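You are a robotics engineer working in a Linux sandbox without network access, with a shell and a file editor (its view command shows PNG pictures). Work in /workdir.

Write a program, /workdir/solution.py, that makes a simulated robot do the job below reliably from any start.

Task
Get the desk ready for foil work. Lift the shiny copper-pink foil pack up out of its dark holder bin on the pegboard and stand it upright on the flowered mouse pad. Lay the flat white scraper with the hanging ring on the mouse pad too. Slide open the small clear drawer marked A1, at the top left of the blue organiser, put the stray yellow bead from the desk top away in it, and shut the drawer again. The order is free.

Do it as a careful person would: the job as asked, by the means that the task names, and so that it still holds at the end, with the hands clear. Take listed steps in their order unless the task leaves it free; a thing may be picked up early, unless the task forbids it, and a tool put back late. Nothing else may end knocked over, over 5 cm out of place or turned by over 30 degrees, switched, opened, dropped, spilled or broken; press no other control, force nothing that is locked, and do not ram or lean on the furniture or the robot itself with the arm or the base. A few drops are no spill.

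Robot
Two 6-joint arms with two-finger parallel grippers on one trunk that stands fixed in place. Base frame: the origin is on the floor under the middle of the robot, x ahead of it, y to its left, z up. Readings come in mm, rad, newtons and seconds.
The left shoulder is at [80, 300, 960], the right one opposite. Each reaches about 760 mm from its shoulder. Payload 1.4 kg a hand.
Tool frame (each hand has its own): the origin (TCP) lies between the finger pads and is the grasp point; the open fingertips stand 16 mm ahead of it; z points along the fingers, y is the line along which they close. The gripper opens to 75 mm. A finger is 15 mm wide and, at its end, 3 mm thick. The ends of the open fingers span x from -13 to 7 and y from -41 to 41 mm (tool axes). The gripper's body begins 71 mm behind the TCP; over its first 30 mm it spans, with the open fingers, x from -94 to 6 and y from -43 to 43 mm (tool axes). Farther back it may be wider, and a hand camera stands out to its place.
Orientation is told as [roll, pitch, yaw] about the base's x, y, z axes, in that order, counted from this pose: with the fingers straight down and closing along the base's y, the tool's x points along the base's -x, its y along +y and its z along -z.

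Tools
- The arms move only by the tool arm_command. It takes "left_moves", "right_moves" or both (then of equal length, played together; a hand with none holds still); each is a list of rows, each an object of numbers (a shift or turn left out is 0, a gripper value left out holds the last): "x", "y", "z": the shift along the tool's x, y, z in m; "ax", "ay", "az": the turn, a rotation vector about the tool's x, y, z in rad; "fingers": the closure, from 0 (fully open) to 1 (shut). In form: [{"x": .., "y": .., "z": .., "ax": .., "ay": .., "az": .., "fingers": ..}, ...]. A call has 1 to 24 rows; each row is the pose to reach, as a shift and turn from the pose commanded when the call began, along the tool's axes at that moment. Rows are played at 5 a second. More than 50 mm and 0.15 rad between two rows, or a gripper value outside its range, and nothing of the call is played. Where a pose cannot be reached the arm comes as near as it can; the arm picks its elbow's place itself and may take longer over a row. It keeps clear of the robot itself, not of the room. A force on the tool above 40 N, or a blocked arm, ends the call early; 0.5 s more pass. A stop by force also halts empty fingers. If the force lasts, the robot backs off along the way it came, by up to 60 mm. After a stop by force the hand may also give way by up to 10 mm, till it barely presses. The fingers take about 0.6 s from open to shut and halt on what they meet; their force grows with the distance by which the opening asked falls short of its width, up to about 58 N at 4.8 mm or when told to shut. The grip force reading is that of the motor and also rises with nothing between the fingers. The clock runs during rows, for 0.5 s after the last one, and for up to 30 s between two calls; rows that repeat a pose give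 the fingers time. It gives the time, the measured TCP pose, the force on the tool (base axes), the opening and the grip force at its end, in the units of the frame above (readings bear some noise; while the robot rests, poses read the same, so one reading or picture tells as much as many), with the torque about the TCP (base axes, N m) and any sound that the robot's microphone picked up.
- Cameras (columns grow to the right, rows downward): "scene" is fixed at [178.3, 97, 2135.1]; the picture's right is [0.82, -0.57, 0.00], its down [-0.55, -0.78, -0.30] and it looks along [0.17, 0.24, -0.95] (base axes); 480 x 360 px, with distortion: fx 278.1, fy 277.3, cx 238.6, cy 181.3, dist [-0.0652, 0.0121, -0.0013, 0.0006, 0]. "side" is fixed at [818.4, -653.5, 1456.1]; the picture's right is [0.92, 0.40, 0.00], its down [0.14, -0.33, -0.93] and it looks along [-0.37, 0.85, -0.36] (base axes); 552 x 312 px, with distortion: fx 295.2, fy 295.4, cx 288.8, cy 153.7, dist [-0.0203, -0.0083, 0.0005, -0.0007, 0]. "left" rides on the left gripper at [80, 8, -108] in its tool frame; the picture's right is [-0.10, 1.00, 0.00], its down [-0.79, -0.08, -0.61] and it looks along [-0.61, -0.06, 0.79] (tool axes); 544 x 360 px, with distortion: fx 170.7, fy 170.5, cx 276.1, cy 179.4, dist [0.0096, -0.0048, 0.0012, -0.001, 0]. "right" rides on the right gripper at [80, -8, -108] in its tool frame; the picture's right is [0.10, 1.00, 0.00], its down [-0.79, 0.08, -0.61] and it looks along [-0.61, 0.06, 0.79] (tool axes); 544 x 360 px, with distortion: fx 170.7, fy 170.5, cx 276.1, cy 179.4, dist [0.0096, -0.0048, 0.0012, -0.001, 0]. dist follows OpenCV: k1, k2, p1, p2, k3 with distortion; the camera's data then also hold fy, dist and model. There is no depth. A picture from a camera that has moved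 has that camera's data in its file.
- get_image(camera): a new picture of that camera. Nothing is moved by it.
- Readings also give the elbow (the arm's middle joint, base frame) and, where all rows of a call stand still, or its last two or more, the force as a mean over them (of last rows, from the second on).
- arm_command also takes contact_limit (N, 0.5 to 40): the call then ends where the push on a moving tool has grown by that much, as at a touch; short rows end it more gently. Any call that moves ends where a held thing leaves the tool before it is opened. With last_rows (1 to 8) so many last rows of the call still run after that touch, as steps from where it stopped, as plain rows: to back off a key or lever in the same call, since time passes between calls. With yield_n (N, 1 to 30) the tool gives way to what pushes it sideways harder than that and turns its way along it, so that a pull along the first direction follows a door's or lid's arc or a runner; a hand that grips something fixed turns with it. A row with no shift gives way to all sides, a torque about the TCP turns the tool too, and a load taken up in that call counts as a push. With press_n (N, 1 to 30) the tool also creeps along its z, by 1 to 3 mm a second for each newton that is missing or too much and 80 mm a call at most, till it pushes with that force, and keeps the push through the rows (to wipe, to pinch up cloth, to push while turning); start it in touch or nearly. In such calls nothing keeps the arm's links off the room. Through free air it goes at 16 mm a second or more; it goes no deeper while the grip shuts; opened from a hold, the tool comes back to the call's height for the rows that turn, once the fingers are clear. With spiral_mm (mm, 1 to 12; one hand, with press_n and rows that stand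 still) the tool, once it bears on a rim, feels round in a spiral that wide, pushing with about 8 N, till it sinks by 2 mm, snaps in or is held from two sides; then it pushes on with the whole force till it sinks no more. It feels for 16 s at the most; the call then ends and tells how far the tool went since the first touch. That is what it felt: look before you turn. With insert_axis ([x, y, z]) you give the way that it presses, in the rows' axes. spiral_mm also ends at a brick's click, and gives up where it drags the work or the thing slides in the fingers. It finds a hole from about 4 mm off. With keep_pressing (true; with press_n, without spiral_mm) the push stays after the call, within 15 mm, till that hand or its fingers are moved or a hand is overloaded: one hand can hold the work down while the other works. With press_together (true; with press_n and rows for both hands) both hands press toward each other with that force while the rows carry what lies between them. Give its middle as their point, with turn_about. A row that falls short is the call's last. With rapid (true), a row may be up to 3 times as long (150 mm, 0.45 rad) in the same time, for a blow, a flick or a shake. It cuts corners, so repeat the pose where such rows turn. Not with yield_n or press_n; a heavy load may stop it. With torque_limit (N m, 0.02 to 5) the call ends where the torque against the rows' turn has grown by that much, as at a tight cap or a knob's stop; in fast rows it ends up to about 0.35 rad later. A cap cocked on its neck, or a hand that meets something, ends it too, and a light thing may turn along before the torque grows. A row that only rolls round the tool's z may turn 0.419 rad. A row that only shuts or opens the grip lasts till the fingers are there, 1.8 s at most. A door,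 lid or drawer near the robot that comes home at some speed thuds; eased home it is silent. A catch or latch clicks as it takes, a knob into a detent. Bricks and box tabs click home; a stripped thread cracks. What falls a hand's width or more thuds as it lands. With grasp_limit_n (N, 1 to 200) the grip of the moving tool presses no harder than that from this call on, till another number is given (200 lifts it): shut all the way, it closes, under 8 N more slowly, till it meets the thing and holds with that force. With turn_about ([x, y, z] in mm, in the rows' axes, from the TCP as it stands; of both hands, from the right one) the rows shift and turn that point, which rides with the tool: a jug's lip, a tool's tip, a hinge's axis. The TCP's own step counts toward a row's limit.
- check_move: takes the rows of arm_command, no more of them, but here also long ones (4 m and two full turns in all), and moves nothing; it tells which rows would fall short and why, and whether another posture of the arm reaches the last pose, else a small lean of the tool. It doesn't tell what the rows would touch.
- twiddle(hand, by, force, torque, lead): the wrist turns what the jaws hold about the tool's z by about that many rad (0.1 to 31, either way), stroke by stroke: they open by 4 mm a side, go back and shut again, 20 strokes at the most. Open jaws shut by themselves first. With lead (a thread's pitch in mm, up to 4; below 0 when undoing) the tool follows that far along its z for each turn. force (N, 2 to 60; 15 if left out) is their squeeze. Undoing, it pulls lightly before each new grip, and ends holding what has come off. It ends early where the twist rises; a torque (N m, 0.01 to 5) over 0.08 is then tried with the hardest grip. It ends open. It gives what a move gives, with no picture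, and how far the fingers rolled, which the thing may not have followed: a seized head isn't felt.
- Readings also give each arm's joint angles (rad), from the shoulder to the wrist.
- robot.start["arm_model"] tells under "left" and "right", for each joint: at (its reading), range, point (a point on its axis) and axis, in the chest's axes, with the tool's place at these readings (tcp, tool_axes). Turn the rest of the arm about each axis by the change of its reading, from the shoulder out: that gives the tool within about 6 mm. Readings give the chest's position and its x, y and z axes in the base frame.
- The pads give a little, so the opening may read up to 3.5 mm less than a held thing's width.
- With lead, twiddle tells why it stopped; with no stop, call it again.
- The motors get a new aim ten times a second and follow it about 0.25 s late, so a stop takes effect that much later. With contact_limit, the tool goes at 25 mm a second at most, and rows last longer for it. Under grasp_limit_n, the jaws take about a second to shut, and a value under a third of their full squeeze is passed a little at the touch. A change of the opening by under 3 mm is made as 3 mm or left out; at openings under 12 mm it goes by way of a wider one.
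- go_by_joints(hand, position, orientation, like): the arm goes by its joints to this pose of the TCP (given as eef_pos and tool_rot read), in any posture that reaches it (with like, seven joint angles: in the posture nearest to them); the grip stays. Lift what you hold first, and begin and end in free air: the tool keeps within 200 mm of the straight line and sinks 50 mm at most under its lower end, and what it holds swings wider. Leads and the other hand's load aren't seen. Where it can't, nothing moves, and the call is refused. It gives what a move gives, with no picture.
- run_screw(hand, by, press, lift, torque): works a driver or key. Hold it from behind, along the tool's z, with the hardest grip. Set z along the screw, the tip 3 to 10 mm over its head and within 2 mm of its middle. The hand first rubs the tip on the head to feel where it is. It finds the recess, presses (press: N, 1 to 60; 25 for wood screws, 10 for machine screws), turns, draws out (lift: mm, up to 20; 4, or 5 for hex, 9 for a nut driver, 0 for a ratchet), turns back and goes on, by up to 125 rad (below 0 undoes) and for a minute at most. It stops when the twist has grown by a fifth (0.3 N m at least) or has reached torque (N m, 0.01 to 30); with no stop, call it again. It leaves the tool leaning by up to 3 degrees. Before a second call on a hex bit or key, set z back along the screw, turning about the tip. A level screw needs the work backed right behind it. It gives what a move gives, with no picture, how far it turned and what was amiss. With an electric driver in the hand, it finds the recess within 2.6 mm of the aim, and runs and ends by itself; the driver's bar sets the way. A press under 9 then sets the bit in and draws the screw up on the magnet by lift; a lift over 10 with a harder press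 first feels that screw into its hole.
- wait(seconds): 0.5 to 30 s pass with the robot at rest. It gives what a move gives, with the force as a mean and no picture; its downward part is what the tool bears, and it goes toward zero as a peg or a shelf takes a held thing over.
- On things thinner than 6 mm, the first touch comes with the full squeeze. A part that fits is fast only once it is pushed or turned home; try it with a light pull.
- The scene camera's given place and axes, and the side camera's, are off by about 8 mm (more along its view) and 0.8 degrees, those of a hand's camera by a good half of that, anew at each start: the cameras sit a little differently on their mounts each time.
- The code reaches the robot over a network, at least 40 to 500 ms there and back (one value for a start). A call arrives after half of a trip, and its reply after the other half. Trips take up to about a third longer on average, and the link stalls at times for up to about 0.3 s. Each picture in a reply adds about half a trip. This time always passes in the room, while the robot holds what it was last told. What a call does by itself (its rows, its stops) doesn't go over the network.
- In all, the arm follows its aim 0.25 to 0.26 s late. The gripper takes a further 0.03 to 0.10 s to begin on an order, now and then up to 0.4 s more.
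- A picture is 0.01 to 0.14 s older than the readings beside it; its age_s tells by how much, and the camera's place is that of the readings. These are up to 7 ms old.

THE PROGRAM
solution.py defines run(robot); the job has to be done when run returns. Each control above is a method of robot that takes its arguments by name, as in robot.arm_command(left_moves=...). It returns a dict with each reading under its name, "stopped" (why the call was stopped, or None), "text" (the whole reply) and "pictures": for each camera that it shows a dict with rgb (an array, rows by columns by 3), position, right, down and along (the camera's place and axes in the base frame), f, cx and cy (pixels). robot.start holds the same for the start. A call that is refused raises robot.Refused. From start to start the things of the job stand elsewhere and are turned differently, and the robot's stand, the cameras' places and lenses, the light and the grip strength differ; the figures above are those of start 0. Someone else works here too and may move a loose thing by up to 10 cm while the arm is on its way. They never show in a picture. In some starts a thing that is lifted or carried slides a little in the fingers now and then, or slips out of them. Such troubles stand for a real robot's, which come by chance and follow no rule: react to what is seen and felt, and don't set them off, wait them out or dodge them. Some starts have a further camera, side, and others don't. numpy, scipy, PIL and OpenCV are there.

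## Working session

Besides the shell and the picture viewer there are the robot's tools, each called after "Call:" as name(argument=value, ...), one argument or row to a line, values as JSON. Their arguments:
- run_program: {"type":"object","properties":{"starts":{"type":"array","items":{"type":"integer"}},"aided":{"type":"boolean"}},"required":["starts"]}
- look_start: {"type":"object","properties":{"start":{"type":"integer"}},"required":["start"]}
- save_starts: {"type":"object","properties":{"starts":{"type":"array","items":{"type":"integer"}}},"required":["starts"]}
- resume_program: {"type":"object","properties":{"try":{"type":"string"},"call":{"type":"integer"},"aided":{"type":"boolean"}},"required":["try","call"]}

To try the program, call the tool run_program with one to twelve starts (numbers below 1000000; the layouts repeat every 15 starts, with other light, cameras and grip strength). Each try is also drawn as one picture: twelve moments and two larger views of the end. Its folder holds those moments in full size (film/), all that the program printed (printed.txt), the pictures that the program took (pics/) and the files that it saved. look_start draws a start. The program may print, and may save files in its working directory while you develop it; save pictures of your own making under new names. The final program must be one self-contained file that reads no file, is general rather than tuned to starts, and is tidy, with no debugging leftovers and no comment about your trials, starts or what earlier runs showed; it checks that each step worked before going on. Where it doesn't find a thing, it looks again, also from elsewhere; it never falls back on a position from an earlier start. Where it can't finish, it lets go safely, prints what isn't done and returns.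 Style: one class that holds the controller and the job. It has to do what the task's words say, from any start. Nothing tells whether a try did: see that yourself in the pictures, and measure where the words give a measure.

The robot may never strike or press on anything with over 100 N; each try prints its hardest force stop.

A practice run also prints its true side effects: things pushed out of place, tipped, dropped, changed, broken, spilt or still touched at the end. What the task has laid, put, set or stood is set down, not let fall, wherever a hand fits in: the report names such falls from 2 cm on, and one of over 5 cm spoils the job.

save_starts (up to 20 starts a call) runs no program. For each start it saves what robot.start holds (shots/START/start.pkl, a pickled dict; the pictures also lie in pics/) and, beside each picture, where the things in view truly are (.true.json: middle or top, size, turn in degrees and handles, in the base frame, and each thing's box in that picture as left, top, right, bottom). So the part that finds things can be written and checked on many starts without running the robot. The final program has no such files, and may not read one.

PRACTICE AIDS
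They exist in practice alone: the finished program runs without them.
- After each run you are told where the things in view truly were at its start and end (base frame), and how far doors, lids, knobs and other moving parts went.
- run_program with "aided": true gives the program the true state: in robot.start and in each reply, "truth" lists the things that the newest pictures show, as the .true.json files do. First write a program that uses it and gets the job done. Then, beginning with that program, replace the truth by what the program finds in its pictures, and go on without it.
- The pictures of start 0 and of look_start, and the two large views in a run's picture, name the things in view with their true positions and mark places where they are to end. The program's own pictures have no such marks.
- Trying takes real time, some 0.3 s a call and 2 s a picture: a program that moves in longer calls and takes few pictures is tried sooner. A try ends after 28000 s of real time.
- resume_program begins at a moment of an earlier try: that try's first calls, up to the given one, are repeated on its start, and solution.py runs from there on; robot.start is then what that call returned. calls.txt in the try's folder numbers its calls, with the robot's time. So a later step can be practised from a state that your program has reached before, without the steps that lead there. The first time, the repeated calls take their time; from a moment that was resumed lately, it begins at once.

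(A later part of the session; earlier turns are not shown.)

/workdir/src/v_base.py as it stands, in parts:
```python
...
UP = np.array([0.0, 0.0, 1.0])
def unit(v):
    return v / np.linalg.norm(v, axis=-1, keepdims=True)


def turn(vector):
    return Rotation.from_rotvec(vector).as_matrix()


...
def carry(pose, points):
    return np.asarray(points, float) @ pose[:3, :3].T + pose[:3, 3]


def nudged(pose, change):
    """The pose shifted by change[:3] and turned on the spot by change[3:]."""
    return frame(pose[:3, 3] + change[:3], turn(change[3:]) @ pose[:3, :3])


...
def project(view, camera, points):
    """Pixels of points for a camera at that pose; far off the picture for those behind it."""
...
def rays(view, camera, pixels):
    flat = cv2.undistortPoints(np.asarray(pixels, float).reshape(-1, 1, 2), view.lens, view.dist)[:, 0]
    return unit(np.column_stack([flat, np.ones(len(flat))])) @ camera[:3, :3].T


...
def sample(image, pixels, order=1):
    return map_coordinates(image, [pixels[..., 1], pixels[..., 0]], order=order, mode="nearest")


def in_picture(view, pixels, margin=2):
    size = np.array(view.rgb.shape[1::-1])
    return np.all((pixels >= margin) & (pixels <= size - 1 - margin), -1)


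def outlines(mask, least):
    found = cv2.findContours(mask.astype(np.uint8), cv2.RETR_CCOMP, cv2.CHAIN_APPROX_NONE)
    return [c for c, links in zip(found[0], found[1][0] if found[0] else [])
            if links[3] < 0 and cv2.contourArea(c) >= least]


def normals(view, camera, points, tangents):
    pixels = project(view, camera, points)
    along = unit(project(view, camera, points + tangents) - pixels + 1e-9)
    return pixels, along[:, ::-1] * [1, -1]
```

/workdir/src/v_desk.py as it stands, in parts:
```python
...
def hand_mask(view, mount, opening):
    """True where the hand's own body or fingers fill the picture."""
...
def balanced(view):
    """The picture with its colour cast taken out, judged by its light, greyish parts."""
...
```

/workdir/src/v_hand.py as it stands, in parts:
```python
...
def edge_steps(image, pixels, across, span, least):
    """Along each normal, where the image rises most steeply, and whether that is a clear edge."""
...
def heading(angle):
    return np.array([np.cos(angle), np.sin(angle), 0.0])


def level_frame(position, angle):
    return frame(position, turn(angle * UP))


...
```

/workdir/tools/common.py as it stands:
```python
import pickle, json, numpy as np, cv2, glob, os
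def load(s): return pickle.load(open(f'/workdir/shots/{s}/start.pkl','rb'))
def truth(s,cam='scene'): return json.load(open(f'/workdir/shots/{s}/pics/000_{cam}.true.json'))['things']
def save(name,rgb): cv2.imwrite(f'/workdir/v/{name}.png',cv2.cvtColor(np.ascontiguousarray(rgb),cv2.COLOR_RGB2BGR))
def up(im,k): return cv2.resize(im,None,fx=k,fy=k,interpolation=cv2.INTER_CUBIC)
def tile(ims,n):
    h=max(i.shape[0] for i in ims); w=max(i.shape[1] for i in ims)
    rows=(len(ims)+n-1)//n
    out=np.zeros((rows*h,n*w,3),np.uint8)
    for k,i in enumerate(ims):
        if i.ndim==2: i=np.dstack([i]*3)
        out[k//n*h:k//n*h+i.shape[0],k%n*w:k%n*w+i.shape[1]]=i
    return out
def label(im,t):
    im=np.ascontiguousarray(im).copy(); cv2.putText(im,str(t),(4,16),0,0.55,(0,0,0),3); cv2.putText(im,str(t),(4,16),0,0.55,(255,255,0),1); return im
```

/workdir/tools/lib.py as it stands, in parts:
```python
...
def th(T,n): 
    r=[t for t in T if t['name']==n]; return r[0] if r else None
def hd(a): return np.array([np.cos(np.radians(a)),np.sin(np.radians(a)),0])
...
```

Call:
run_program(
  starts=[0,1],
  aided=true,
)

```text
start 0: the program ran to its end; ended at 79 s after 78 calls; force stops 0; side effects: none; picture: runs/004_start0/film.png
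truly, at the start (base frame, mm): foil flake pack middle [391.0, 658.0, 1244.0], turned -45.0 degrees; mouse pad middle [480.0, -21.0, 736.0], turned -152.0 degrees; scraper middle [432.0, 220.0, 739.0], turned -45.0 degrees; bead organiser drawer middle [660.0, 283.0, 907.0], slid to 0.0 (shut 0.0, open 101.0); chunky bead middle [354.0, 99.0, 743.0], turned -147.0 degrees; bead organiser top row first drawer top [661.0, 284.0, 897.0], turned -61.0 degrees; two-way radio middle [555.0, 453.0, 872.0], turned -49.0 degrees; two-way radio volume knob middle [515.0, 499.0, 883.0], turned to 0.0 degrees (shut 0.0, open 120.0); two-way radio middle [604.0, 396.0, 872.0], turned -49.0 degrees; two-way radio middle [506.0, 509.0, 872.0], turned -49.0 degrees; two-way radio talk button middle [488.0, 530.0, 837.0], slid to -0.0 (shut 0.0, open 3.0); hand cream tube middle [624.0, 260.0, 1000.0], turned -61.0 degrees; radio charger middle [530.0, 481.0, 757.0], turned -49.0 degrees; two-way radio volume knob middle [465.0, 556.0, 883.0], turned to 0.0 degrees (shut 0.0, open 120.0); bead organiser drawer middle [660.0, 283.0, 858.0], slid to 0.0 (shut 0.0, open 101.0); bead organiser drawer middle [660.0, 283.0, 809.0], slid to 0.0 (shut 0.0, open 101.0)
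truly, at the end (base frame, mm): foil flake pack middle [391.0, 658.0, 1244.0], turned -45.0 degrees; mouse pad middle [480.0, -21.0, 736.0], turned -152.0 degrees; scraper middle [432.0, 220.0, 739.0], turned -45.0 degrees; bead organiser drawer middle [660.0, 283.0, 907.0], slid to 0.0 (shut 0.0, open 101.0); chunky bead middle [354.0, 99.0, 743.0], turned -147.0 degrees; bead organiser top row first drawer top [661.0, 284.0, 897.0], turned -61.0 degrees; bead organiser drawer middle [660.0, 283.0, 760.0], slid to 0.0 (shut 0.0, open 101.0); bead organiser drawer middle [660.0, 283.0, 809.0], slid to 0.0 (shut 0.0, open 101.0); bead organiser drawer middle [697.0, 216.0, 760.0], slid to 0.0 (shut 0.0, open 101.0); bead organiser drawer middle [697.0, 216.0, 809.0], slid to 0.0 (shut 0.0, open 101.0); bead organiser drawer middle [660.0, 283.0, 858.0], slid to 0.0 (shut 0.0, open 101.0); bead organiser drawer middle [697.0, 216.0, 858.0], slid to 0.0 (shut 0.0, open 101.0); bead organiser drawer middle [697.0, 216.0, 907.0], slid to 0.0 (shut 0.0, open 101.0); bead organiser drawer middle [734.0, 149.0, 760.0], slid to 0.0 (shut 0.0, open 101.0); two-way radio middle [604.0, 396.0, 872.0], turned -49.0 degrees; bead organiser drawer middle [734.0, 149.0, 809.0], slid to 0.0 (shut 0.0, open 101.0)
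truly, parts that move: bead organiser drawer slides from 0 (shut) to 101 (open) mm: 0 at the start, 0 to 0 on the way, 0 at the end; two-way radio volume knob turns from 0 (shut) to 120 (open) degrees: 0 at the start, 0 to 0 on the way, 0 at the end; two-way radio talk button slides from 0 (shut) to 3 (open) mm: -0 at the start, -0 to -0 on the way, -0 at the end; two-way radio volume knob turns from 0 (shut) to 120 (open) degrees: 0 at the start, 0 to 0 on the way, 0 at the end; two-way radio volume knob turns from 0 (shut) to 120 (open) degrees: 0 at the start, 0 to 0 on the way, 0 at the end
-9.9] [ 0.32  0.94 -0.13] q [0.28 0.81 1.4  0.81 1.67 0.62] F [0.2, 0.6, -2.4] w 0.0 42.6 None []
t 72.3 cmd [481.5 170.5 789. ] err [ 5.2 -1.8  6.9] [-0.31 -1.12 -0.13] q [0.28 0.81 1.41 0.76 1.67 0.62] F [0.8, -0.2, 3.5] w 0.0 42.8 None []
t 77.0 cmd [481.5 170.5 724. ] err [ 2.8  0.2 29.3] [-0.14 -0.26 -0.04] q [0.28 0.89 1.45 0.65 1.67 0.62] F [0.6, -0.5, 0.1] w 0.0 42.6 stopped in row 21 (left hand): the force on the tool changed by as much as was asked; the commanded pose now lies on the row's line, as far along as the tool got []
clock: 77.0
left_eef_pos: [484.3, 170.7, 753.3]
left_tool_rot: [-0.004, -0.178, 0.349]
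left_contact_force: [0.6, -0.5, 0.1]
left_torque: [0.03, 0.03, 0.02]
left_width: 0.0
left_grip_force: 42.6
left_joint angles: [0.278, 0.894, 0.0, 1.449, 0.653, 1.672, 0.618]
left_elbow: [277.0, 238.2, 1126.0]
right_eef_pos: [396.1, -299.0, 884.1]
right_tool_rot: [-0.004, 0.004, 0.011]
right_contact_force: [0.6, 0.3, 0.4]
right_torque: [0.01, -0.03, 0.0]
right_width: 75.0
right_grip_force: 0.0
right_joint angles: [0.005, 0.468, 0.0, 1.63, 1.047, 1.574, -0.005]
right_elbow: [198.9, -299.1, 1196.1]
left joints allow a turn about the tool's z of: [2.793, -1.396]
chest position: [-0.0, -0.0, 959.9]
chest axes: [[1.0, 0.0, 0.0], [0.0, 1.0, 0.0], [0.0, 0.0, 1.0]]
stopped in row 21 (left hand): the force on the tool changed by as much as was asked; the commanded pose now lies on the row's line, as far along as the tool got
t 78.2 cmd [484.3 170.7 753.3] err [ 0.4 -0.1  0. ] [-0.03 -0.07 -0.01] q [0.28 0.89 1.45 0.65 1.67 0.62] F [0.4, -0.9, 0.6] w 0.0 42.3 None []
t 79.2 cmd [484.3 170.7 793.3] err [ -3.    1.5 -10.7] [0.25 0.64 0.08] q [0.28 0.83 1.43 0.74 1.67 0.62] F [-1.1, 0.0, -2.1] w 0.0 42.5 None []
clock: 79.2
left_eef_pos: [481.3, 172.2, 782.6]
left_tool_rot: [0.004, -0.169, 0.349]
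left_contact_force: [-1.1, 0.0, -2.1]
left_torque: [0.0, -0.06, 0.01]
left_width: 0.0
left_grip_force: 42.5
left_joint angles: [0.276, 0.834, 0.0, 1.426, 0.744, 1.672, 0.618]
left_elbow: [268.0, 241.2, 1137.0]
right_eef_pos: [396.1, -299.0, 884.1]
right_tool_rot: [-0.004, 0.004, 0.011]
right_contact_force: [0.5, 0.9, 0.2]
right_torque: [-0.01, -0.01, 0.03]
right_width: 75.0
right_grip_force: 0.0
right_joint angles: [0.005, 0.468, 0.0, 1.63, 1.047, 1.574, -0.005]
right_elbow: [198.9, -299.1, 1196.1]
left joints allow a turn about the tool's z of: [2.793, -1.396]
chest position: [-0.0, -0.0, 959.9]
chest axes: [[1.0, 0.0, 0.0], [0.0, 1.0, 0.0], [0.0, 0.0, 1.0]]

start 1: the program ran to its end; ended at 109 s after 78 calls; force stops 0; side effects: none; picture: runs/004_start1/film.png
truly, at the start (base frame, mm): foil flake pack middle [391.0, 729.0, 1244.0], turned -45.0 degrees; mouse pad middle [500.0, -30.0, 736.0], turned -107.0 degrees; scraper middle [432.0, 291.0, 739.0], turned -45.0 degrees; bead organiser drawer middle [660.0, 354.0, 907.0], slid to 0.0 (shut 0.0, open 101.0); chunky bead middle [303.0, 199.0, 743.0], turned 138.0 degrees; hand cream tube middle [624.0, 331.0, 1000.0], turned -61.0 degrees; bead organiser drawer middle [660.0, 354.0, 858.0], slid to 0.0 (shut 0.0, open 101.0); two-way radio volume knob middle [563.0, 514.0, 883.0], turned to 0.0 degrees (shut 0.0, open 120.0); two-way radio middle [604.0, 467.0, 872.0], turned -49.0 degrees; bead organiser drawer middle [660.0, 354.0, 809.0], slid to 0.0 (shut 0.0, open 101.0); two-way radio middle [555.0, 524.0, 872.0], turned -49.0 degrees; two-way radio talk button middle [536.0, 545.0, 837.0], slid to -0.0 (shut 0.0, open 3.0); spray glue can middle [686.0, -255.0, 870.0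], turned -45.0 degrees; two-way radio volume knob middle [515.0, 570.0, 883.0], turned to 0.0 degrees (shut 0.0, open 120.0); bead organiser drawer middle [660.0, 354.0, 760.0], slid to 0.0 (shut 0.0, open 101.0); bead organiser drawer middle [697.0, 287.0, 907.0], slid to 0.0 (shut 0.0, open 101.0)
truly, at the end (base frame, mm): foil flake pack middle [391.0, 729.0, 1244.0], turned -45.0 degrees; mouse pad middle [500.0, -30.0, 736.0], turned -107.0 degrees; scraper middle [432.0, 291.0, 739.0], turned -45.0 degrees; bead organiser drawer middle [660.0, 354.0, 907.0], slid to 0.0 (shut 0.0, open 101.0); chunky bead middle [303.0, 199.0, 743.0], turned 138.0 degrees; bead organiser drawer middle [660.0, 354.0, 809.0], slid to 0.0 (shut 0.0, open 101.0); bead organiser drawer middle [660.0, 354.0, 760.0], slid to 0.0 (shut 0.0, open 101.0); bead organiser drawer middle [697.0, 287.0, 809.0], slid to 0.0 (shut 0.0, open 101.0); bead organiser drawer middle [697.0, 287.0, 760.0], slid to 0.0 (shut 0.0, open 101.0); bead organiser drawer middle [660.0, 354.0, 858.0], slid to 0.0 (shut 0.0, open 101.0); bead organiser drawer middle [697.0, 287.0, 858.0], slid to 0.0 (shut 0.0, open 101.0); bead organiser drawer middle [697.0, 287.0, 907.0], slid to 0.0 (shut 0.0, open 101.0); bead organiser drawer middle [734.0, 220.0, 809.0], slid to 0.0 (shut 0.0, open 101.0); bead organiser drawer middle [734.0, 220.0, 760.0], slid to 0.0 (shut 0.0, open 101.0); two-way radio middle [604.0, 467.0, 872.0], turned -49.0 degrees; bead organiser drawer middle [734.0, 220.0, 858.0], slid to 0.0 (shut 0.0, open 101.0)
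truly, parts that move: bead organiser drawer slides from 0 (shut) to 101 (open) mm: 0 at the start, 0 to 0 on the way, 0 at the end; two-way radio volume knob turns from 0 (shut) to 120 (open) degrees: 0 at the start, 0 to 0 on the way, 0 at the end; two-way radio talk button slides from 0 (shut) to 3 (open) mm: -0 at the start, -0 to -0 on the way, -0 at the end; two-way radio volume knob turns from 0 (shut) to 120 (open) degrees: 0 at the start, 0 to 0 on the way, 0 at the end; two-way radio volume knob turns from 0 (shut) to 120 (open) degrees: 0 at the start, 0 to 0 on the way, 0 at the end
[-3.5  1.3 -8.2] [0.11 0.86 0.18] q [0.12 0.74 1.51 0.74 1.65 0.47] F [2.9, -0.8, -2.6] w 0.0 45.0 None []
t 100.4 cmd [481.5 241.5 789. ] err [ 6.4 -0.1  7.3] [-0.21 -1.39  0.16] q [0.12 0.76 1.51 0.69 1.65 0.47] F [-0.2, 0.3, 3.0] w 0.0 45.1 None []
t 105.4 cmd [481.5 241.5 724. ] err [-0.3  0.3 25.5] [0.08 0.12 0.13] q [0.12 0.85 1.56 0.58 1.65 0.47] F [-1.3, 0.3, 1.5] w 0.0 44.9 stopped in row 20 (left hand): the force on the tool changed by as much as was asked; the commanded pose now lies on the row's line, as far along as the tool got []
clock: 105.4
left_eef_pos: [481.2, 241.8, 749.5]
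left_tool_rot: [0.002, -0.173, 0.351]
left_contact_force: [-1.3, 0.3, 1.5]
left_torque: [-0.01, -0.01, 0.01]
left_width: 0.0
left_grip_force: 44.9
left_joint angles: [0.122, 0.846, 0.0, 1.557, 0.585, 1.649, 0.466]
left_elbow: [275.8, 274.0, 1135.2]
right_eef_pos: [396.9, -298.6, 883.8]
right_tool_rot: [0.01, 0.001, 0.003]
right_contact_force: [-0.2, -0.5, 1.0]
right_torque: [-0.02, -0.02, 0.02]
right_width: 75.1
right_grip_force: 0.1
right_joint angles: [0.0, 0.468, 0.0, 1.63, 1.045, 1.56, -0.005]
right_elbow: [199.0, -299.9, 1195.9]
left joints allow a turn about the tool's z of: [2.618, -1.571]
chest position: [0.0, 0.2, 960.1]
chest axes: [[1.0, 0.0, 0.0], [0.0, 1.0, 0.0], [0.0, 0.0, 1.0]]
stopped in row 20 (left hand): the force on the tool changed by as much as was asked; the commanded pose now lies on the row's line, as far along as the tool got
t 106.9 cmd [481.2 241.8 749.5] err [0.  0.  0.1] [-0.11 -0.04 -0.02] q [0.12 0.85 1.56 0.58 1.65 0.47] F [-1.0, 0.4, 0.9] w 0.0 44.8 None []
t 108.3 cmd [481.2 241.8 789.5] err [-4.5 -0.7 -6.7] [-0.01  0.85 -0.18] q [0.12 0.78 1.54 0.69 1.65 0.47] F [-2.8, 1.2, -1.8] w 0.0 45.3 None []
clock: 108.3
left_eef_pos: [476.7, 241.1, 782.8]
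left_tool_rot: [0.007, -0.159, 0.347]
left_contact_force: [-2.8, 1.2, -1.8]
left_torque: [0.02, -0.09, -0.06]
left_width: 0.0
left_grip_force: 45.3
left_joint angles: [0.124, 0.775, 0.0, 1.536, 0.689, 1.649, 0.468]
left_elbow: [263.0, 275.0, 1147.9]
right_eef_pos: [396.9, -298.6, 883.8]
right_tool_rot: [0.01, 0.001, 0.003]
right_contact_force: [0.4, 0.3, 0.2]
right_torque: [0.0, -0.03, 0.01]
right_width: 75.1
right_grip_force: 0.0
right_joint angles: [0.0, 0.468, 0.0, 1.63, 1.045, 1.56, -0.005]
right_elbow: [199.0, -299.9, 1195.9]
left joints allow a turn about the tool's z of: [2.618, -1.571]
chest position: [0.0, 0.2, 960.1]
chest axes: [[1.0, 0.0, 0.0], [0.0, 1.0, 0.0], [0.0, 0.0, 1.0]]
```

```bash
cd /workdir; cat > tools/h2.py <<'E'
from lib import *
np.set_printoptions(precision=2)
for s in (0,1):
    L=pickle.load(open(f'/workdir/runs/004_start{s}/mv.pkl','rb'))
    prev=None
    for k,l in enumerate(L):
        e=np.degrees(l['q']-l['qa'])
        if prev is not None and (k<22 and s==0 or k>57):
            print(l['tag'].ljust(8),'dcmd',np.degrees(l['qa']-prev['qa']),'dq',np.degrees(l['q']-prev['q']),'e',e, 'z',l['pose'][0][2],l['read']['left_contact_force'][2],(l['read']['stopped'] or '')[:18])
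        prev=l
    E=np.array([np.degrees(l['q']-l['qa']) for l in L[:58]])
    for sl in (slice(0,29),slice(29,58)): print(s,'min',E[sl].min(0),'max',E[sl].max(0))
E
cd tools; python h2.py
```

```text
hold     dcmd [-0.  0. -0.  0. -0.  0.] dq [0.   0.11 0.   0.   0.   0.  ] e [-0.33 -0.53 -0.05  0.26 -0.56 -0.21] z 911.3 0.2 
hold     dcmd [0. 0. 0. 0. 0. 0.] dq [0. 0. 0. 0. 0. 0.] e [-0.33 -0.53 -0.05  0.26 -0.56 -0.21] z 911.3 1.2 
hold     dcmd [0. 0. 0. 0. 0. 0.] dq [0. 0. 0. 0. 0. 0.] e [-0.33 -0.53 -0.05  0.26 -0.56 -0.21] z 911.3 1.2 
rand     dcmd [-0.72 -0.26 -1.18  3.81  0.36  2.94] dq [-0.29  0.11 -0.86  3.55  0.57  2.98] e [ 0.1  -0.15  0.26  0.   -0.34 -0.18] z 909.5 -0.7 
rand     dcmd [-0.1   0.59  0.69 -2.83 -1.31 -1.8 ] dq [ 0.    0.29  0.06 -2.75 -0.8  -1.49] e [ 0.19 -0.46 -0.37  0.09  0.17  0.14] z 911.4 3.8 
rand     dcmd [ 0.79 -0.05  0.03  1.14  0.87  1.3 ] dq [0.4  0.11 0.23 0.69 0.63 0.8 ] e [-0.19 -0.3  -0.17 -0.36 -0.08 -0.36] z 908.6 0.5 
rand     dcmd [-0.18 -0.08  0.23 -0.48 -0.12 -0.64] dq [0. 0. 0. 0. 0. 0.] e [-0.01 -0.22 -0.4   0.12  0.04  0.28] z 908.6 1.5 
rand     dcmd [ 0.31 -0.65  0.55 -0.06 -0.09  0.3 ] dq [ 0.    0.    0.69 -0.23  0.   -0.17] e [-0.32  0.43 -0.26 -0.05  0.14 -0.2 ] z 905.8 0.2 
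rand     dcmd [-0.76  0.46 -1.9   1.67 -0.1   1.22] dq [-0.29  0.   -0.8   0.8  -0.23  0.86] e [ 0.15 -0.03  0.84 -0.91  0.   -0.56] z 907.9 -1.2 
rand     dcmd [-0.15 -1.49  1.34 -0.48 -0.04 -1.46] dq [ 0.   -1.03  0.11  0.63  0.   -0.17] e [ 0.3   0.43 -0.39  0.19  0.04  0.73] z 913.3 -1.6 
rand     dcmd [-0.97 -0.25 -0.23 -1.08 -0.87 -2.79] dq [-1.15 -0.17  0.11 -0.92 -0.97 -3.44] e [ 0.13  0.51 -0.04  0.36 -0.06  0.07] z 914.4 -1.4 
rand     dcmd [ 1.27  1.76 -3.4   2.22 -0.52 -1.04] dq [ 0.92  0.57 -3.04  1.78 -0.29 -0.46] e [-0.23 -0.68  0.32 -0.08  0.18  0.66] z 923.8 1.0 
rand     dcmd [ 2.23  1.93  2.61 -4.29  4.38 -0.28] dq [ 2.29  2.12  1.89 -3.55  3.67 -0.4 ] e [-0.16 -0.48 -0.39  0.66 -0.54  0.54] z 910.5 1.3 
rand     dcmd [-4.14 -0.62 -2.18  1.88 -4.7   1.64] dq [-3.78 -0.23 -1.2   0.8  -4.07  0.57] e [ 0.2  -0.09  0.58 -0.43  0.09 -0.52] z 911.0 -0.3 
rand     dcmd [ 0.46 -0.29 -4.25  5.09  0.63  3.41] dq [ 0.17  0.11 -4.7   4.76  0.29  3.44] e [-0.09  0.32  0.14 -0.76 -0.25 -0.5 ] z 928.6 -0.7 
rand     dcmd [-1.64  2.33  1.85 -9.33 -2.81 -4.87] dq [-1.38  1.6   1.03 -8.08 -2.29 -4.01] e [ 0.17 -0.41 -0.68  0.49  0.27  0.36] z 926.7 3.4 
rand     dcmd [-1.34 -1.65 -3.39  8.37 -2.61  0.77] dq [-1.38 -0.11 -2.23  7.28 -2.69  0.  ] e [ 0.14  1.13  0.47 -0.61  0.19 -0.41] z 920.5 -3.7 
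rand     dcmd [ 1.09 -0.5   1.99 -1.19  1.49  0.06] dq [ 0.69 -0.97  1.03 -0.29  0.86  0.4 ] e [-0.26  0.65 -0.48  0.29 -0.44 -0.07] z 924.2 0.0 
rand     dcmd [ 3.75 -2.09  3.18 -0.78  3.02 -0.5 ] dq [ 3.78 -1.6   2.81 -0.4   2.75  0.06] e [-0.23  1.13 -0.85  0.67 -0.71  0.49] z 922.9 -0.4 
rand     dcmd [ 0.21 -0.94  1.25  0.38 -0.32  1.47] dq [ 0.23 -1.32  1.89 -0.29  0.06  0.34] e [-0.22  0.76 -0.21  0.01 -0.33 -0.64] z 921.5 -0.1 
rand     dcmd [ 0.29  0.69  0.2  -0.58  1.67  0.53] dq [ 0.4   0.11  0.11 -0.23  1.6   0.97] e [-0.11  0.18 -0.3   0.36 -0.39 -0.19] z 923.2 0.3 
above    dcmd [  8.34  17.65 -23.13   5.45   2.02 -17.97] dq [  7.96  17.7  -23.61   6.07   1.09 -17.19] e [ 0.01 -0.4  -0.31  0.43 -0.45  0.55] z 813.5 -0.1 
above    dcmd [ 0.    1.86  1.56 -3.42  0.    0.  ] dq [ 0.    2.01  0.8  -2.92  0.    0.  ] e [ 0.01 -0.26 -1.07  0.93 -0.45  0.55] z 795.7 1.7 
touch2   dcmd [-0.06 -0.11 -1.06  0.87 -0.46  0.47] dq [-0.06  0.17  0.   -0.06  0.    0.  ] e [ 0.02  0.02 -0.01  0.01  0.    0.08] z 794.1 0.3 stopped in row 2 (
after    dcmd [0. 0. 0. 0. 0. 0.] dq [0. 0. 0. 0. 0. 0.] e [ 0.02  0.02 -0.01  0.01  0.    0.08] z 794.0 -0.4 
up       dcmd [ 0.   -3.32 -3.74  7.06  0.    0.  ] dq [ 0.   -2.81 -3.32  6.76  0.    0.  ] e [ 0.02  0.53  0.4  -0.29  0.    0.08] z 828.1 -1.6 
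above    dcmd [ 0.06  1.57  3.23 -4.51  0.46 -0.47] dq [ 0.    0.23  2.01 -3.78  0.   -0.29] e [-0.04 -0.81 -0.82  0.43 -0.45  0.26] z 818.4 2.4 
above    dcmd [ 0.    1.85  1.56 -3.42  0.    0.  ] dq [ 0.    1.78  2.01 -3.5   0.    0.11] e [-0.04 -0.89 -0.38  0.36 -0.45  0.38] z 796.4 1.4 
touch4   dcmd [-0.09 -0.07 -0.08  0.36 -0.44  0.33] dq [0.   0.8  0.29 0.   0.   0.  ] e [ 0.04 -0.02 -0.01 -0.01 -0.01  0.05] z 789.9 -0.8 stopped in row 4 (
after    dcmd [ 0.  0. -0.  0.  0.  0.] dq [ 0.    0.   -0.17  0.17  0.23 -0.23] e [ 0.04 -0.02 -0.18  0.16  0.22 -0.18] z 790.8 0.1 
up       dcmd [-0.   -3.44 -3.56  7.   -0.   -0.  ] dq [ 0.06 -2.41 -3.38  6.65  0.    0.  ] e [ 0.1   1.02 -0.   -0.2   0.22 -0.18] z 822.5 -2.1 
above    dcmd [ 0.09  1.64  2.09 -3.95  0.44 -0.33] dq [ 0.11  0.11  1.66 -3.72  0.17  0.  ] e [ 0.13 -0.51 -0.43  0.03 -0.05  0.15] z 814.6 0.6 
above    dcmd [-0.    1.87  1.55 -3.42  0.   -0.  ] dq [ 0.    1.6   1.49 -3.32  0.    0.  ] e [ 0.13 -0.77 -0.5   0.13 -0.05  0.15] z 796.3 1.8 
touch6   dcmd [-0.08  3.97  1.73 -6.63 -0.07 -0.18] dq [-0.17  4.81  2.23 -6.76  0.   -0.29] e [ 0.04  0.07  0.01 -0.01  0.01  0.04] z 753.0 -0.1 stopped in row 18 
after    dcmd [0. 0. 0. 0. 0. 0.] dq [0. 0. 0. 0. 0. 0.] e [ 0.04  0.07  0.01 -0.01  0.01  0.04] z 752.9 -0.1 
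up       dcmd [-0.   -4.29 -2.13  6.43 -0.   -0.  ] dq [ 0.06 -3.61 -1.2   5.67  0.    0.  ] e [ 0.1   0.75  0.94 -0.76  0.01  0.04] z 784.4 -2.8 
above    dcmd [ 0.08 -1.53 -1.16  3.62  0.07  0.18] dq [-0.06 -1.2  -1.72  3.9   0.    0.  ] e [-0.04  1.08  0.38 -0.49 -0.05 -0.14] z 799.1 -2.4 
above    dcmd [ 0.    1.85  1.56 -3.42  0.    0.  ] dq [ 0.06  0.29  0.4  -2.81  0.    0.  ] e [ 0.01 -0.49 -0.78  0.13 -0.05 -0.14] z 795.9 3.5 
touch10  dcmd [-0.15  4.14  1.31 -5.77 -0.09 -0.18] dq [-0.06  4.64  2.23 -5.96  0.    0.  ] e [ 0.1   0.01  0.14 -0.07  0.04  0.04] z 753.3 0.1 stopped in row 21 
after    dcmd [ 0. -0.  0. -0. -0.  0.] dq [ 0.    0.    0.   -0.11  0.    0.  ] e [ 0.1   0.01  0.14 -0.18  0.04  0.04] z 753.3 0.6 
up       dcmd [ 0.   -4.27 -2.15  6.42 -0.    0.  ] dq [-0.11 -3.44 -1.32  5.33  0.    0.  ] e [-0.01  0.84  0.98 -1.27  0.04  0.04] z 782.6 -2.1 
0 min [-0.4  -0.91 -0.96 -0.91 -0.75 -0.64] max [0.3  1.13 0.84 1.39 0.27 0.73]
0 min [-0.44 -0.81 -0.77 -0.6  -0.33 -0.51] max [0.39 1.4  0.8  0.77 0.47 0.43]
above    dcmd [ 10.21  15.07 -18.35   3.01   2.27 -16.14] dq [  9.4   15.01 -18.28   3.15   1.49 -15.93] e [-0.43 -0.93  0.66  0.12 -0.44  0.04] z 813.2 0.8 
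above    dcmd [-0.    1.97  1.5  -3.47 -0.   -0.01] dq [ 0.11  2.29  0.4  -3.09  0.    0.11] e [-0.31 -0.61 -0.44  0.49 -0.44  0.16] z 795.6 2.3 
touch2   dcmd [-0.29  0.04 -0.1   0.23 -0.38  0.12] dq [ 0.    0.57  0.46 -0.4   0.   -0.11] e [-0.03 -0.07  0.12 -0.13 -0.06 -0.08] z 789.2 -1.8 stopped in row 3 (
after    dcmd [-0.  0. -0.  0. -0.  0.] dq [0.   0.   0.   0.   0.   0.11] e [-0.03 -0.07  0.12 -0.13 -0.06  0.03] z 789.3 -0.4 
up       dcmd [-0.   -3.72 -3.38  7.1  -0.    0.  ] dq [ 0.   -3.5  -2.69  6.82  0.   -0.11] e [-0.03  0.15  0.81 -0.41 -0.06 -0.08] z 824.4 -2.5 
above    dcmd [ 0.29  1.71  1.96 -3.84  0.38 -0.12] dq [ 0.4   0.23  0.92 -3.21  0.52  0.  ] e [ 0.09 -1.33 -0.24  0.22  0.07  0.04] z 819.4 1.8 
above    dcmd [ 0.    1.98  1.5  -3.48  0.    0.  ] dq [ 0.11  2.35  1.32 -3.09  0.    0.  ] e [ 0.2  -0.96 -0.43  0.61  0.07  0.04] z 797.2 2.4 
touch4   dcmd [ 0.14  1.63  1.15 -3.38  0.14  0.08] dq [-0.11  2.64  1.6  -4.01  0.    0.11] e [-0.05  0.05  0.02 -0.02 -0.06  0.07] z 773.0 -0.5 stopped in row 9 (
after    dcmd [-0. -0.  0. -0. -0. -0.] dq [ 0.    0.    0.    0.    0.   -0.11] e [-0.05  0.05  0.02 -0.02 -0.06 -0.04] z 773.0 -1.5 
up       dcmd [ 0.   -4.1  -2.79  6.88  0.    0.  ] dq [ 0.   -3.5  -2.12  6.25  0.    0.  ] e [-0.05  0.65  0.69 -0.66 -0.06 -0.04] z 806.0 -2.1 
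above    dcmd [-0.14  0.49  0.14 -0.02 -0.14 -0.08] dq [-0.11  0.    0.    0.   -0.11  0.  ] e [-0.03  0.16  0.55 -0.64 -0.04  0.04] z 806.0 -0.8 
above    dcmd [-0.    1.98  1.5  -3.48  0.   -0.  ] dq [-0.11  0.8   0.97 -3.21  0.    0.  ] e [-0.14 -1.02  0.03 -0.37 -0.04  0.04] z 796.4 2.5 
touch6   dcmd [ 0.06  4.48  1.89 -6.72  0.01  0.14] dq [ 0.23  5.5   1.95 -6.42  0.    0.11] e [ 0.02  0.    0.09 -0.07 -0.06  0.01] z 750.0 0.5 stopped in row 18 
after    dcmd [ 0. -0.  0. -0. -0. -0.] dq [ 0.    0.    0.   -0.11  0.    0.  ] e [ 0.02  0.    0.09 -0.18 -0.06  0.01] z 750.0 0.5 
up       dcmd [ 0.   -4.59 -1.95  6.54  0.    0.  ] dq [-0.11 -4.01 -1.03  5.9   0.   -0.11] e [-0.09  0.58  1.   -0.82 -0.06 -0.11] z 782.4 -2.6 
above    dcmd [-0.06 -1.86 -1.45  3.66 -0.01 -0.14] dq [-0.11 -1.72 -1.78  3.9   0.    0.  ] e [-0.14  0.73  0.68 -0.58 -0.04  0.04] z 800.8 -2.6 
above    dcmd [ 0.    1.98  1.5  -3.48  0.   -0.  ] dq [ 0.    0.69  0.06 -2.86  0.    0.  ] e [-0.14 -0.56 -0.77  0.03 -0.04  0.04] z 796.3 3.0 
touch10  dcmd [-0.01  4.59  1.82 -6.27  0.08  0.11] dq [ 0.11  5.1   2.64 -6.3   0.    0.  ] e [-0.01 -0.05  0.05 -0.   -0.12 -0.07] z 749.5 1.5 stopped in row 20 
after    dcmd [0. 0. 0. 0. 0. 0.] dq [0. 0. 0. 0. 0. 0.] e [-0.01 -0.05  0.05 -0.   -0.12 -0.07] z 749.6 0.9 
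up       dcmd [ 0.   -4.6  -1.93  6.53  0.    0.  ] dq [ 0.11 -4.07 -1.2   5.96  0.    0.11] e [ 0.1   0.48  0.77 -0.57 -0.12  0.05] z 782.8 -1.8 
1 min [-0.66 -0.84 -0.73 -0.91 -0.89 -0.57] max [0.45 0.95 1.09 1.72 0.38 0.51]
1 min [-0.41 -0.87 -0.85 -0.53 -0.43 -0.49] max [0.46 0.9  0.87 0.73 0.49 0.64]
```

```bash
cd /workdir; cat > tools/h3.py <<'E'
from lib import *
A=pickle.load(open('/workdir/tools/A.pkl','rb'))
rows=[[],[],[]]
for s,t in ((1,'p_a'),(1,'p_c'),(4,'p_c'),(13,'p_b'),(13,'p_c')):
    L,O,m=A[s]
    l=[l for l in L if l['tag']==t][0]; v=l['v']
    rgb=balanced(v)[50:210,200:330]
    r,g,b=np.moveaxis(rgb,2,0)
    rows[0].append(up(np.clip(rgb,0,255).astype(np.uint8),3))
    rows[1].append(up(np.clip((r-b)/(r+15)*500+40,0,255).astype(np.uint8),3))
    rows[2].append(up(np.clip(128+300*(g-b)/(np.maximum(r-b,0)+6),0,255).astype(np.uint8),3))
save('a',tile(sum(rows,[]),5))
E
cd tools; python h3.py
```

```text
(no output)
```

View /workdir/v/a.png

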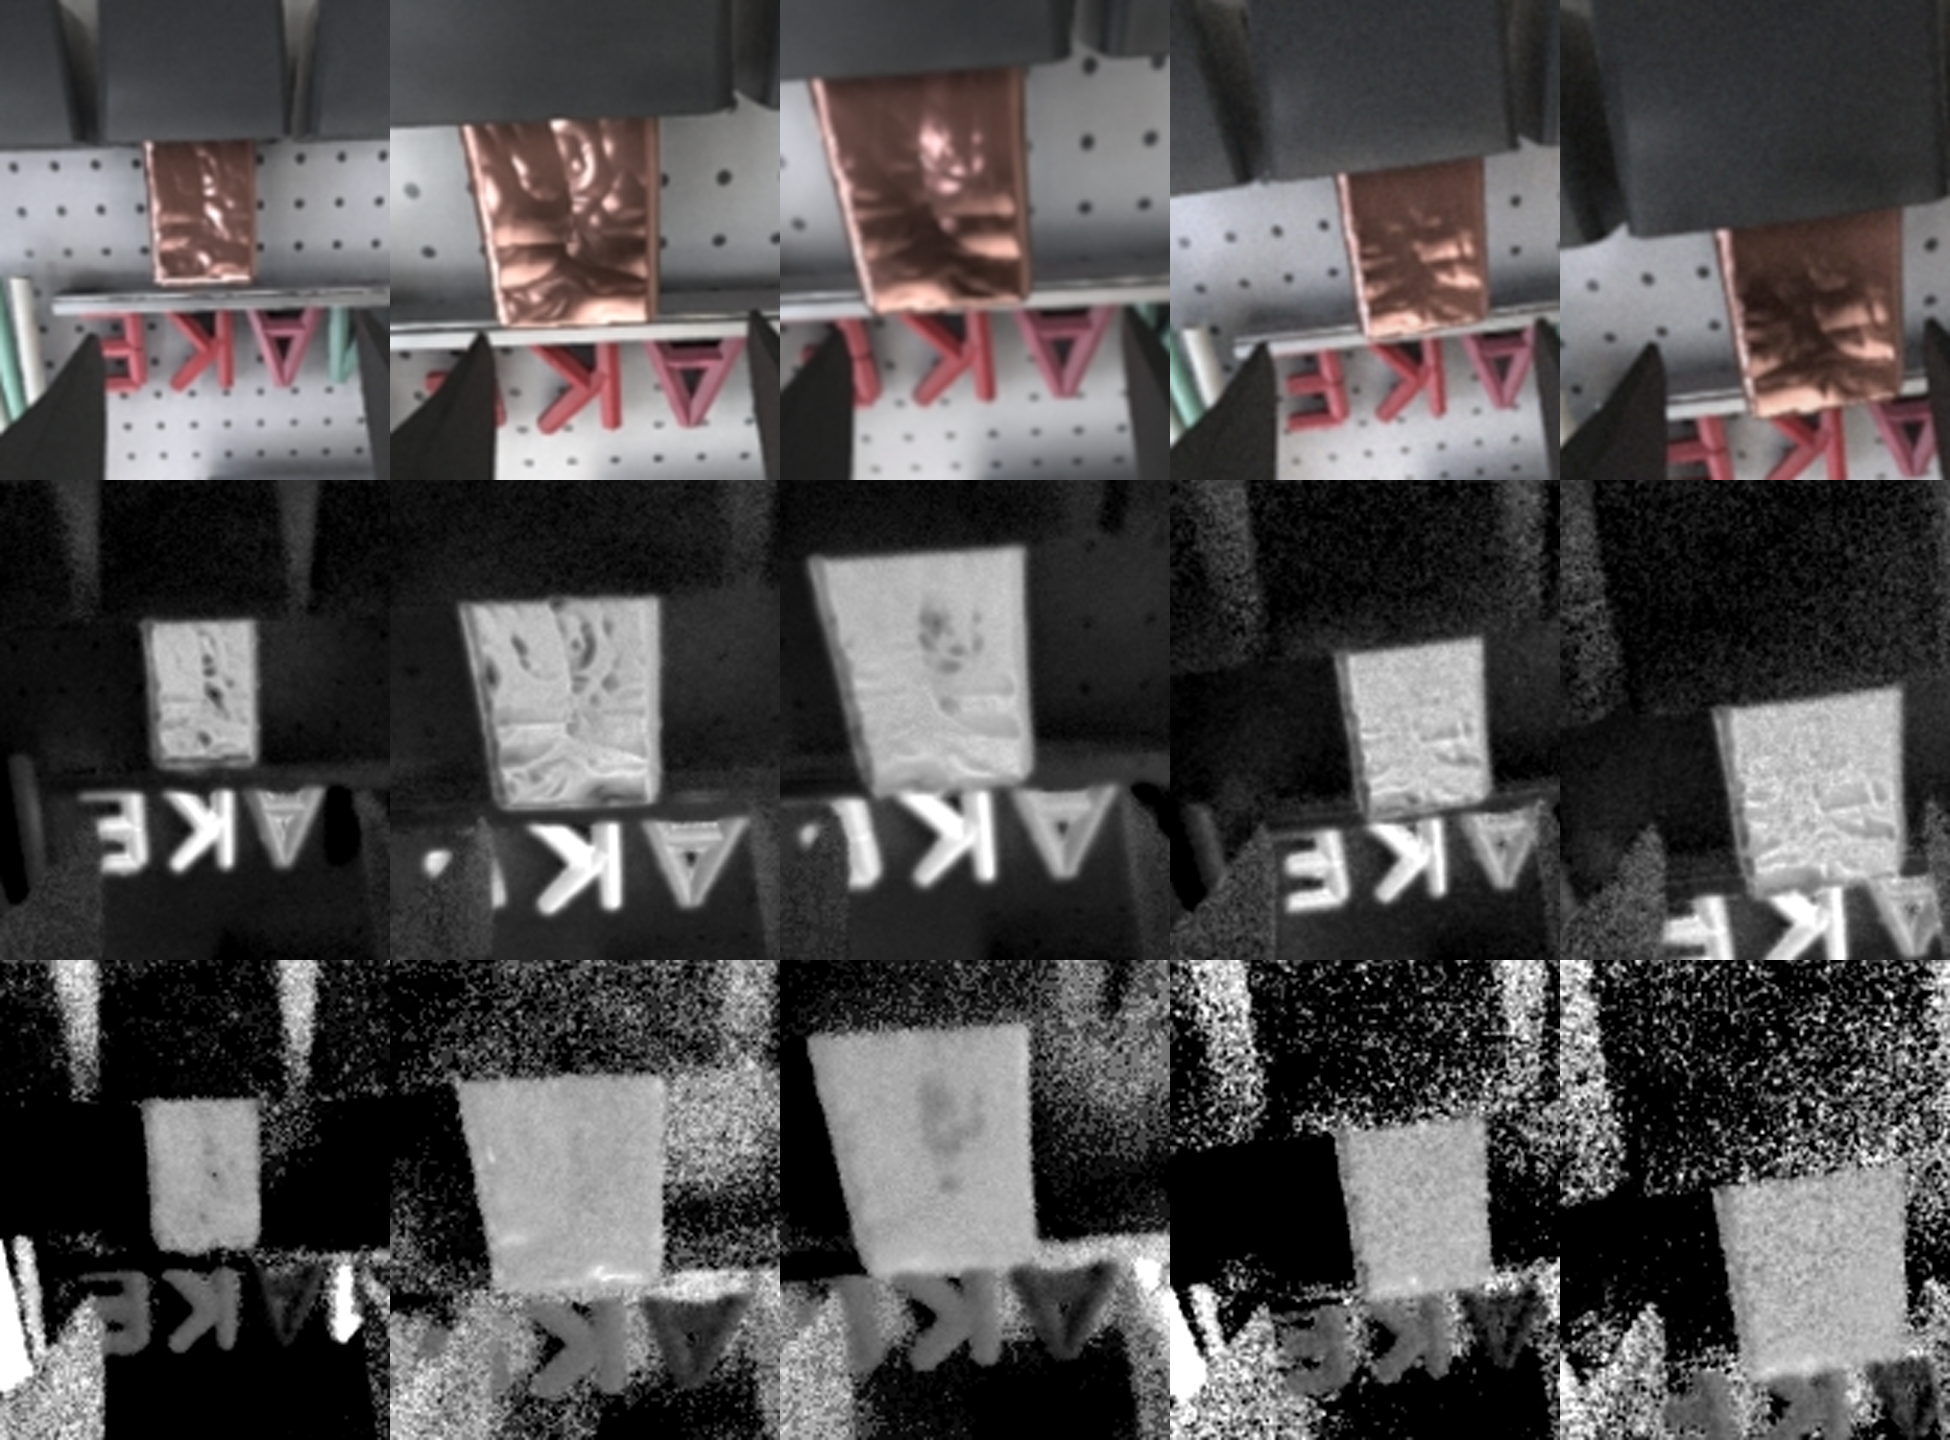

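```bash
cd /workdir; cat > src/v_pack.py <<'E'


# Half the foil pack's width, thickness and height; its frame has z along its height.
PACK = np.array([30.0, 12.5, 65.0])
PACK_CORNERS = np.array([(2 * np.array(signs) - 1) * (PACK - 3 + 3 * axis)
                         for signs in np.ndindex(2, 2, 2) for axis in np.eye(3)])


def copper(view):
    """From 0 to 1, how much each pixel has the foil's colour."""
    red, green, blue = np.moveaxis(cv2.GaussianBlur(balanced(view), (0, 0), 0.6), 2, 0)
    depth, hue = (red - blue) / (red + 15), (green - blue) / (np.maximum(red - blue, 0) + 6)
    return np.clip((depth - 0.06) / 0.2, 0, 1) * np.clip((0.19 - np.abs(hue - 0.2)) / 0.07, 0, 1) * ~view.hidden


def pack_outline(view, pose):
    """Points along the pack's outline in its own frame, their pixels, and the normals that point into it."""
    pixels = project(view, view.pose, carry(pose, PACK_CORNERS))
    order = cv2.convexHull(pixels.astype(np.float32), returnPoints=False).ravel()
    points, tangents = [], []
    for a, b in zip(PACK_CORNERS[order], PACK_CORNERS[np.roll(order, -1)]):
        count = int(np.linalg.norm(b - a) / 2.5) - 2
        points += [a + (b - a) * (k + 1.5) / (count + 2) for k in range(count)]
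        tangents += [unit(b - a)] * count
    points, tangents = np.array(points).reshape(-1, 3), np.array(tangents).reshape(-1, 3)
    pixels, across = normals(view, view.pose, carry(pose, points), tangents @ pose[:3, :3].T)
    return points, pixels, -across


def fit_pack(view, guess, spread):
    """Pulls a guess of the pack's pose onto its outline; spread is the doubt in each shift and turn."""
    image, change = copper(view), np.zeros(6)
    free = cv2.erode((~view.hidden).astype(np.float32), np.ones((5, 5)))
    for span in (12, 7, 4, 3, 2.5):
        points, pixels, across = pack_outline(view, nudged(guess, change * spread))
        seen, good = edge_steps(image, pixels, across, span, 0.22)
        good &= in_picture(view, seen, 3) & (sample(free, seen) > 0.9) & (sample(image, seen - 3 * across) < 0.45)
        if good.sum() < 20:
            return None

        def misses(x):
            off = project(view, view.pose, carry(nudged(guess, x * spread), points[good])) - seen[good]
            return np.r_[np.sum(off * across[good], 1) / 1.2, x]

        fit = least_squares(misses, change, loss="soft_l1")
        change = fit.x
    on_line = points[good][np.abs(fit.fun[:-6]) < 1.2]
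    sides = [np.sum((sign * on_line[:, 0] > PACK[0] - 3.5) & (np.abs(on_line[:, 2]) < PACK[2] - 4)) for sign in (1, -1)]
    view.q = (sides, len(on_line), int(good.sum()))
    return nudged(guess, change * spread) if min(sides) >= 6 and len(on_line) > 0.7 * good.sum() else None


def wall_heading(view, towards):
    """The heading into the wall that lies roughly that way, from the level edges on it; None without any."""
    grey = np.clip(255 * np.sqrt(view.rgb.mean(2) / 255), 0, 255).astype(np.uint8)
    ends = cv2.createLineSegmentDetector().detect(grey)[0].reshape(-1, 2, 2)
    ends = ends[sample(view.hidden.astype(np.float32), ends.mean(1)) < 0.5]
    first, second = (rays(view, view.pose, ends[:, k]) for k in (0, 1))
    planes = np.cross(first, second)
    length = np.linalg.norm(planes, axis=1)
    keep = (length > 0.07) & (np.abs(planes[:, 2]) > 0.6 * length) & (unit(first + second) @ heading(towards) > 0.5)
    angles = towards + np.arange(-0.7, 0.7, 0.005)
    slant = unit(planes[keep]) @ np.array([heading(angle + np.pi / 2) for angle in angles]).T
    votes = length[keep] @ np.exp(-(slant / 0.02) ** 2)
    return angles[votes.argmax()] if votes.max() > 1 else None


def find_shelved_pack(view):
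    """The pose of the pack that sticks up out of a dark bin (y into the wall)."""
    mask = cv2.morphologyEx((copper(view) > 0.5).astype(np.uint8), cv2.MORPH_OPEN, np.ones((3, 3)))
    mask = cv2.morphologyEx(mask, cv2.MORPH_CLOSE, np.ones((3, 3)))
    for outline in sorted(outlines(mask, 120), key=cv2.contourArea, reverse=True)[:6]:
        way = rays(view, view.pose, outline)
        towards = np.arctan2(*way.mean(0)[1::-1])
        ahead = way @ heading(towards)
        across, rise = way @ heading(towards + np.pi / 2) / ahead, way[:, 2] / ahead
        reach = 2 * PACK[0] / np.ptp(np.percentile(across, [3, 97]))
        wall = wall_heading(view, towards)
        if not 0.7 < np.ptp(rise) / np.ptp(across) < 2 or reach > 700 or wall is None:
            continue
        middle = view.pose[:3, 3] + (reach + PACK[1]) * heading(towards) + (reach * rise.max() - PACK[2]) * UP
        pose = fit_pack(view, level_frame(middle, wall - np.pi / 2), np.array([30, 30, 20, 0.01, 0.01, 0.04]))
        if pose is not None:
            foot, beside = (project(view, view.pose, carry(pose, [(x, -30, z) for z in zs for x in xs])) for xs, zs in (
                ((-15, 0, 15), (-40, -28)), ((-50, 50), (10, 25, 40))))
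            if np.median(sample(view.rgb.max(2), foot)) < 0.75 * np.median(sample(view.rgb.max(2), beside)):
                return pose
    return None
E
cat > tools/h4.py <<'E'
from lib import *
A=pickle.load(open('/workdir/tools/A.pkl','rb'))
ims=[]
for s in A:
    L,O,m=A[s]; T=th(truth(s),'foil flake pack')
    if T is None: T=[th(l['truth'],'foil flake pack') for l in L if th(l['truth'],'foil flake pack')][0]
    for l in L:
        v=l['v']; v.pose=l['cam']; v.hidden=hand_mask(v,m,75); v.q=None
        p=find_shelved_pack(v)
        if p is None and not l['tag'].startswith(('p_','peg')): continue
        if p is None: print(s,l['tag'],None,v.q); continue
        print(s,l['tag'],p[:3,3]-T['centre'],'yaw',round(np.degrees(np.arctan2(p[1,0],p[0,0])),1),T['yaw'],'wall',np.degrees(wall_heading(v,0.8)).round(1),v.q,'dist',np.linalg.norm(p[:3,3]-v.pose[:3,3]).round())
E
cd tools; python h4.py
```

```text
1 p_survey [ 72.9 110.7  15. ] yaw -43.7 -45.0 wall 28.4 ([np.int64(32), np.int64(11)], 48, 49) dist 585.0
1 p_a [39.  27.5  0.4] yaw -42.4 -45.0 wall 47.8 ([np.int64(28), np.int64(27)], 71, 73) dist 341.0
1 p_b [28.  13.2  6.7] yaw -42.0 -45.0 wall 47.6 ([np.int64(18), np.int64(27)], 68, 74) dist 250.0
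1 p_c [18.8  3.3  1.4] yaw -41.3 -45.0 wall 48.4 ([np.int64(21), np.int64(26)], 65, 70) dist 185.0AttributeError: 'NoneType' object has no attribute 'degrees'

The above exception was the direct cause of the following exception:

Traceback (most recent call last):
  File "/workdir/tools/h4.py", line 12, in <module>
    print(s,l['tag'],p[:3,3]-T['centre'],'yaw',round(np.degrees(np.arctan2(p[1,0],p[0,0])),1),T['yaw'],'wall',np.degrees(wall_heading(v,0.8)).round(1),v.q,'dist',np.linalg.norm(p[:3,3]-v.pose[:3,3]).round())
                                                                                                              ~~~~~~~~~~^^^^^^^^^^^^^^^^^^^^^
TypeError: loop of ufunc does not support argument 0 of type NoneType which has no callable degrees method
```

```bash
cd /workdir; cat > tools/h4.py <<'E'
from lib import *
A=pickle.load(open('/workdir/tools/A.pkl','rb'))
ims=[]
for s in (1,4,13):
    L,O,m=A[s]; T=th(truth(s),'foil flake pack')
    if T is None: T=[th(l['truth'],'foil flake pack') for l in L if th(l['truth'],'foil flake pack')][0]
    print('gauge',carry(O,[37.75,-12,-32])-th(truth(s),'bead organiser drawer')['handles'][0],np.degrees(np.arctan2(O[1,0],O[0,0])))
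    for l in L:
        if not l['tag'].startswith(('p_','peg')): continue
        v=l['v']; v.pose=l['cam']; v.hidden=hand_mask(v,m,75); v.q=None
        p=find_shelved_pack(v)
        if p is None: print(s,l['tag'],None,v.q); continue
        d=p[:3,3]-T['centre']
        print(s,l['tag'],np.array([d@hd(45),d@hd(135),d[2]]),'yaw',round(np.degrees(np.arctan2(p[1,0],p[0,0])),1),T['yaw'],'wall',np.degrees(wall_heading(v,0.8) or 0).round(1),'dist',((p[:3,3]-v.pose[:3,3])@hd(45)-12.5).round())
        k=5; pts,px,ac=pack_outline(v,p); c=px.mean(0).astype(int); x0,y0=max(c[0]-50,0),max(c[1]-40,0)
        im=up(np.clip(v.rgb[y0:y0+90,x0:x0+100],0,255).astype(np.uint8),k)
        for q in px: cv2.circle(im,tuple(((q-[x0,y0]+.5)*k).astype(int)),1,(0,255,0),-1)
        ims.append(label(im,f"{s} {l['tag']}"))
save('a',tile(ims,4))
E
cd tools; python h4.py
```

```text
gauge [ 7.6  0.2 -6.6] -60.803098654102996
1 p_survey [129.8  26.7  15. ] yaw -43.7 -45.0 wall 28.4 dist 551.0
1 p_a [47.  -8.1  0.4] yaw -42.4 -45.0 wall 47.8 dist 328.0
1 p_b [ 29.2 -10.5   6.7] yaw -42.0 -45.0 wall 47.6 dist 235.0
1 p_c [ 15.6 -11.    1.4] yaw -41.3 -45.0 wall 48.4 dist 169.0
gauge [10.7 -1.1 -2. ] -61.25141576601043
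4 p_survey [104.9  10.   16.6] yaw -61.8 132.0 wall 28.1 dist 454.0
4 p_a [ 49.3 -10.2   6.6] yaw -42.0 132.0 wall 47.3 dist 324.0
4 p_b [ 34.  -11.4   8.5] yaw -43.4 132.0 wall 46.7 dist 235.0
4 p_c [ 25.2 -12.1   9.2] yaw -43.4 132.0 wall 48.1 dist 174.0
gauge [-13.5   6.4  -1.5] -60.21042899768674
13 p_survey [64.1 25.6 20.6] yaw -42.1 129.0 wall 29.2 dist 430.0
13 p_a [36.3 20.2 10.4] yaw -43.1 129.0 wall 47.3 dist 327.0
13 p_b [22.  19.3 14. ] yaw -47.0 129.0 wall 46.7 dist 237.0
13 p_c [11.9 18.7 13.2] yaw -47.3 129.0 wall 47.3 dist 174.0
```

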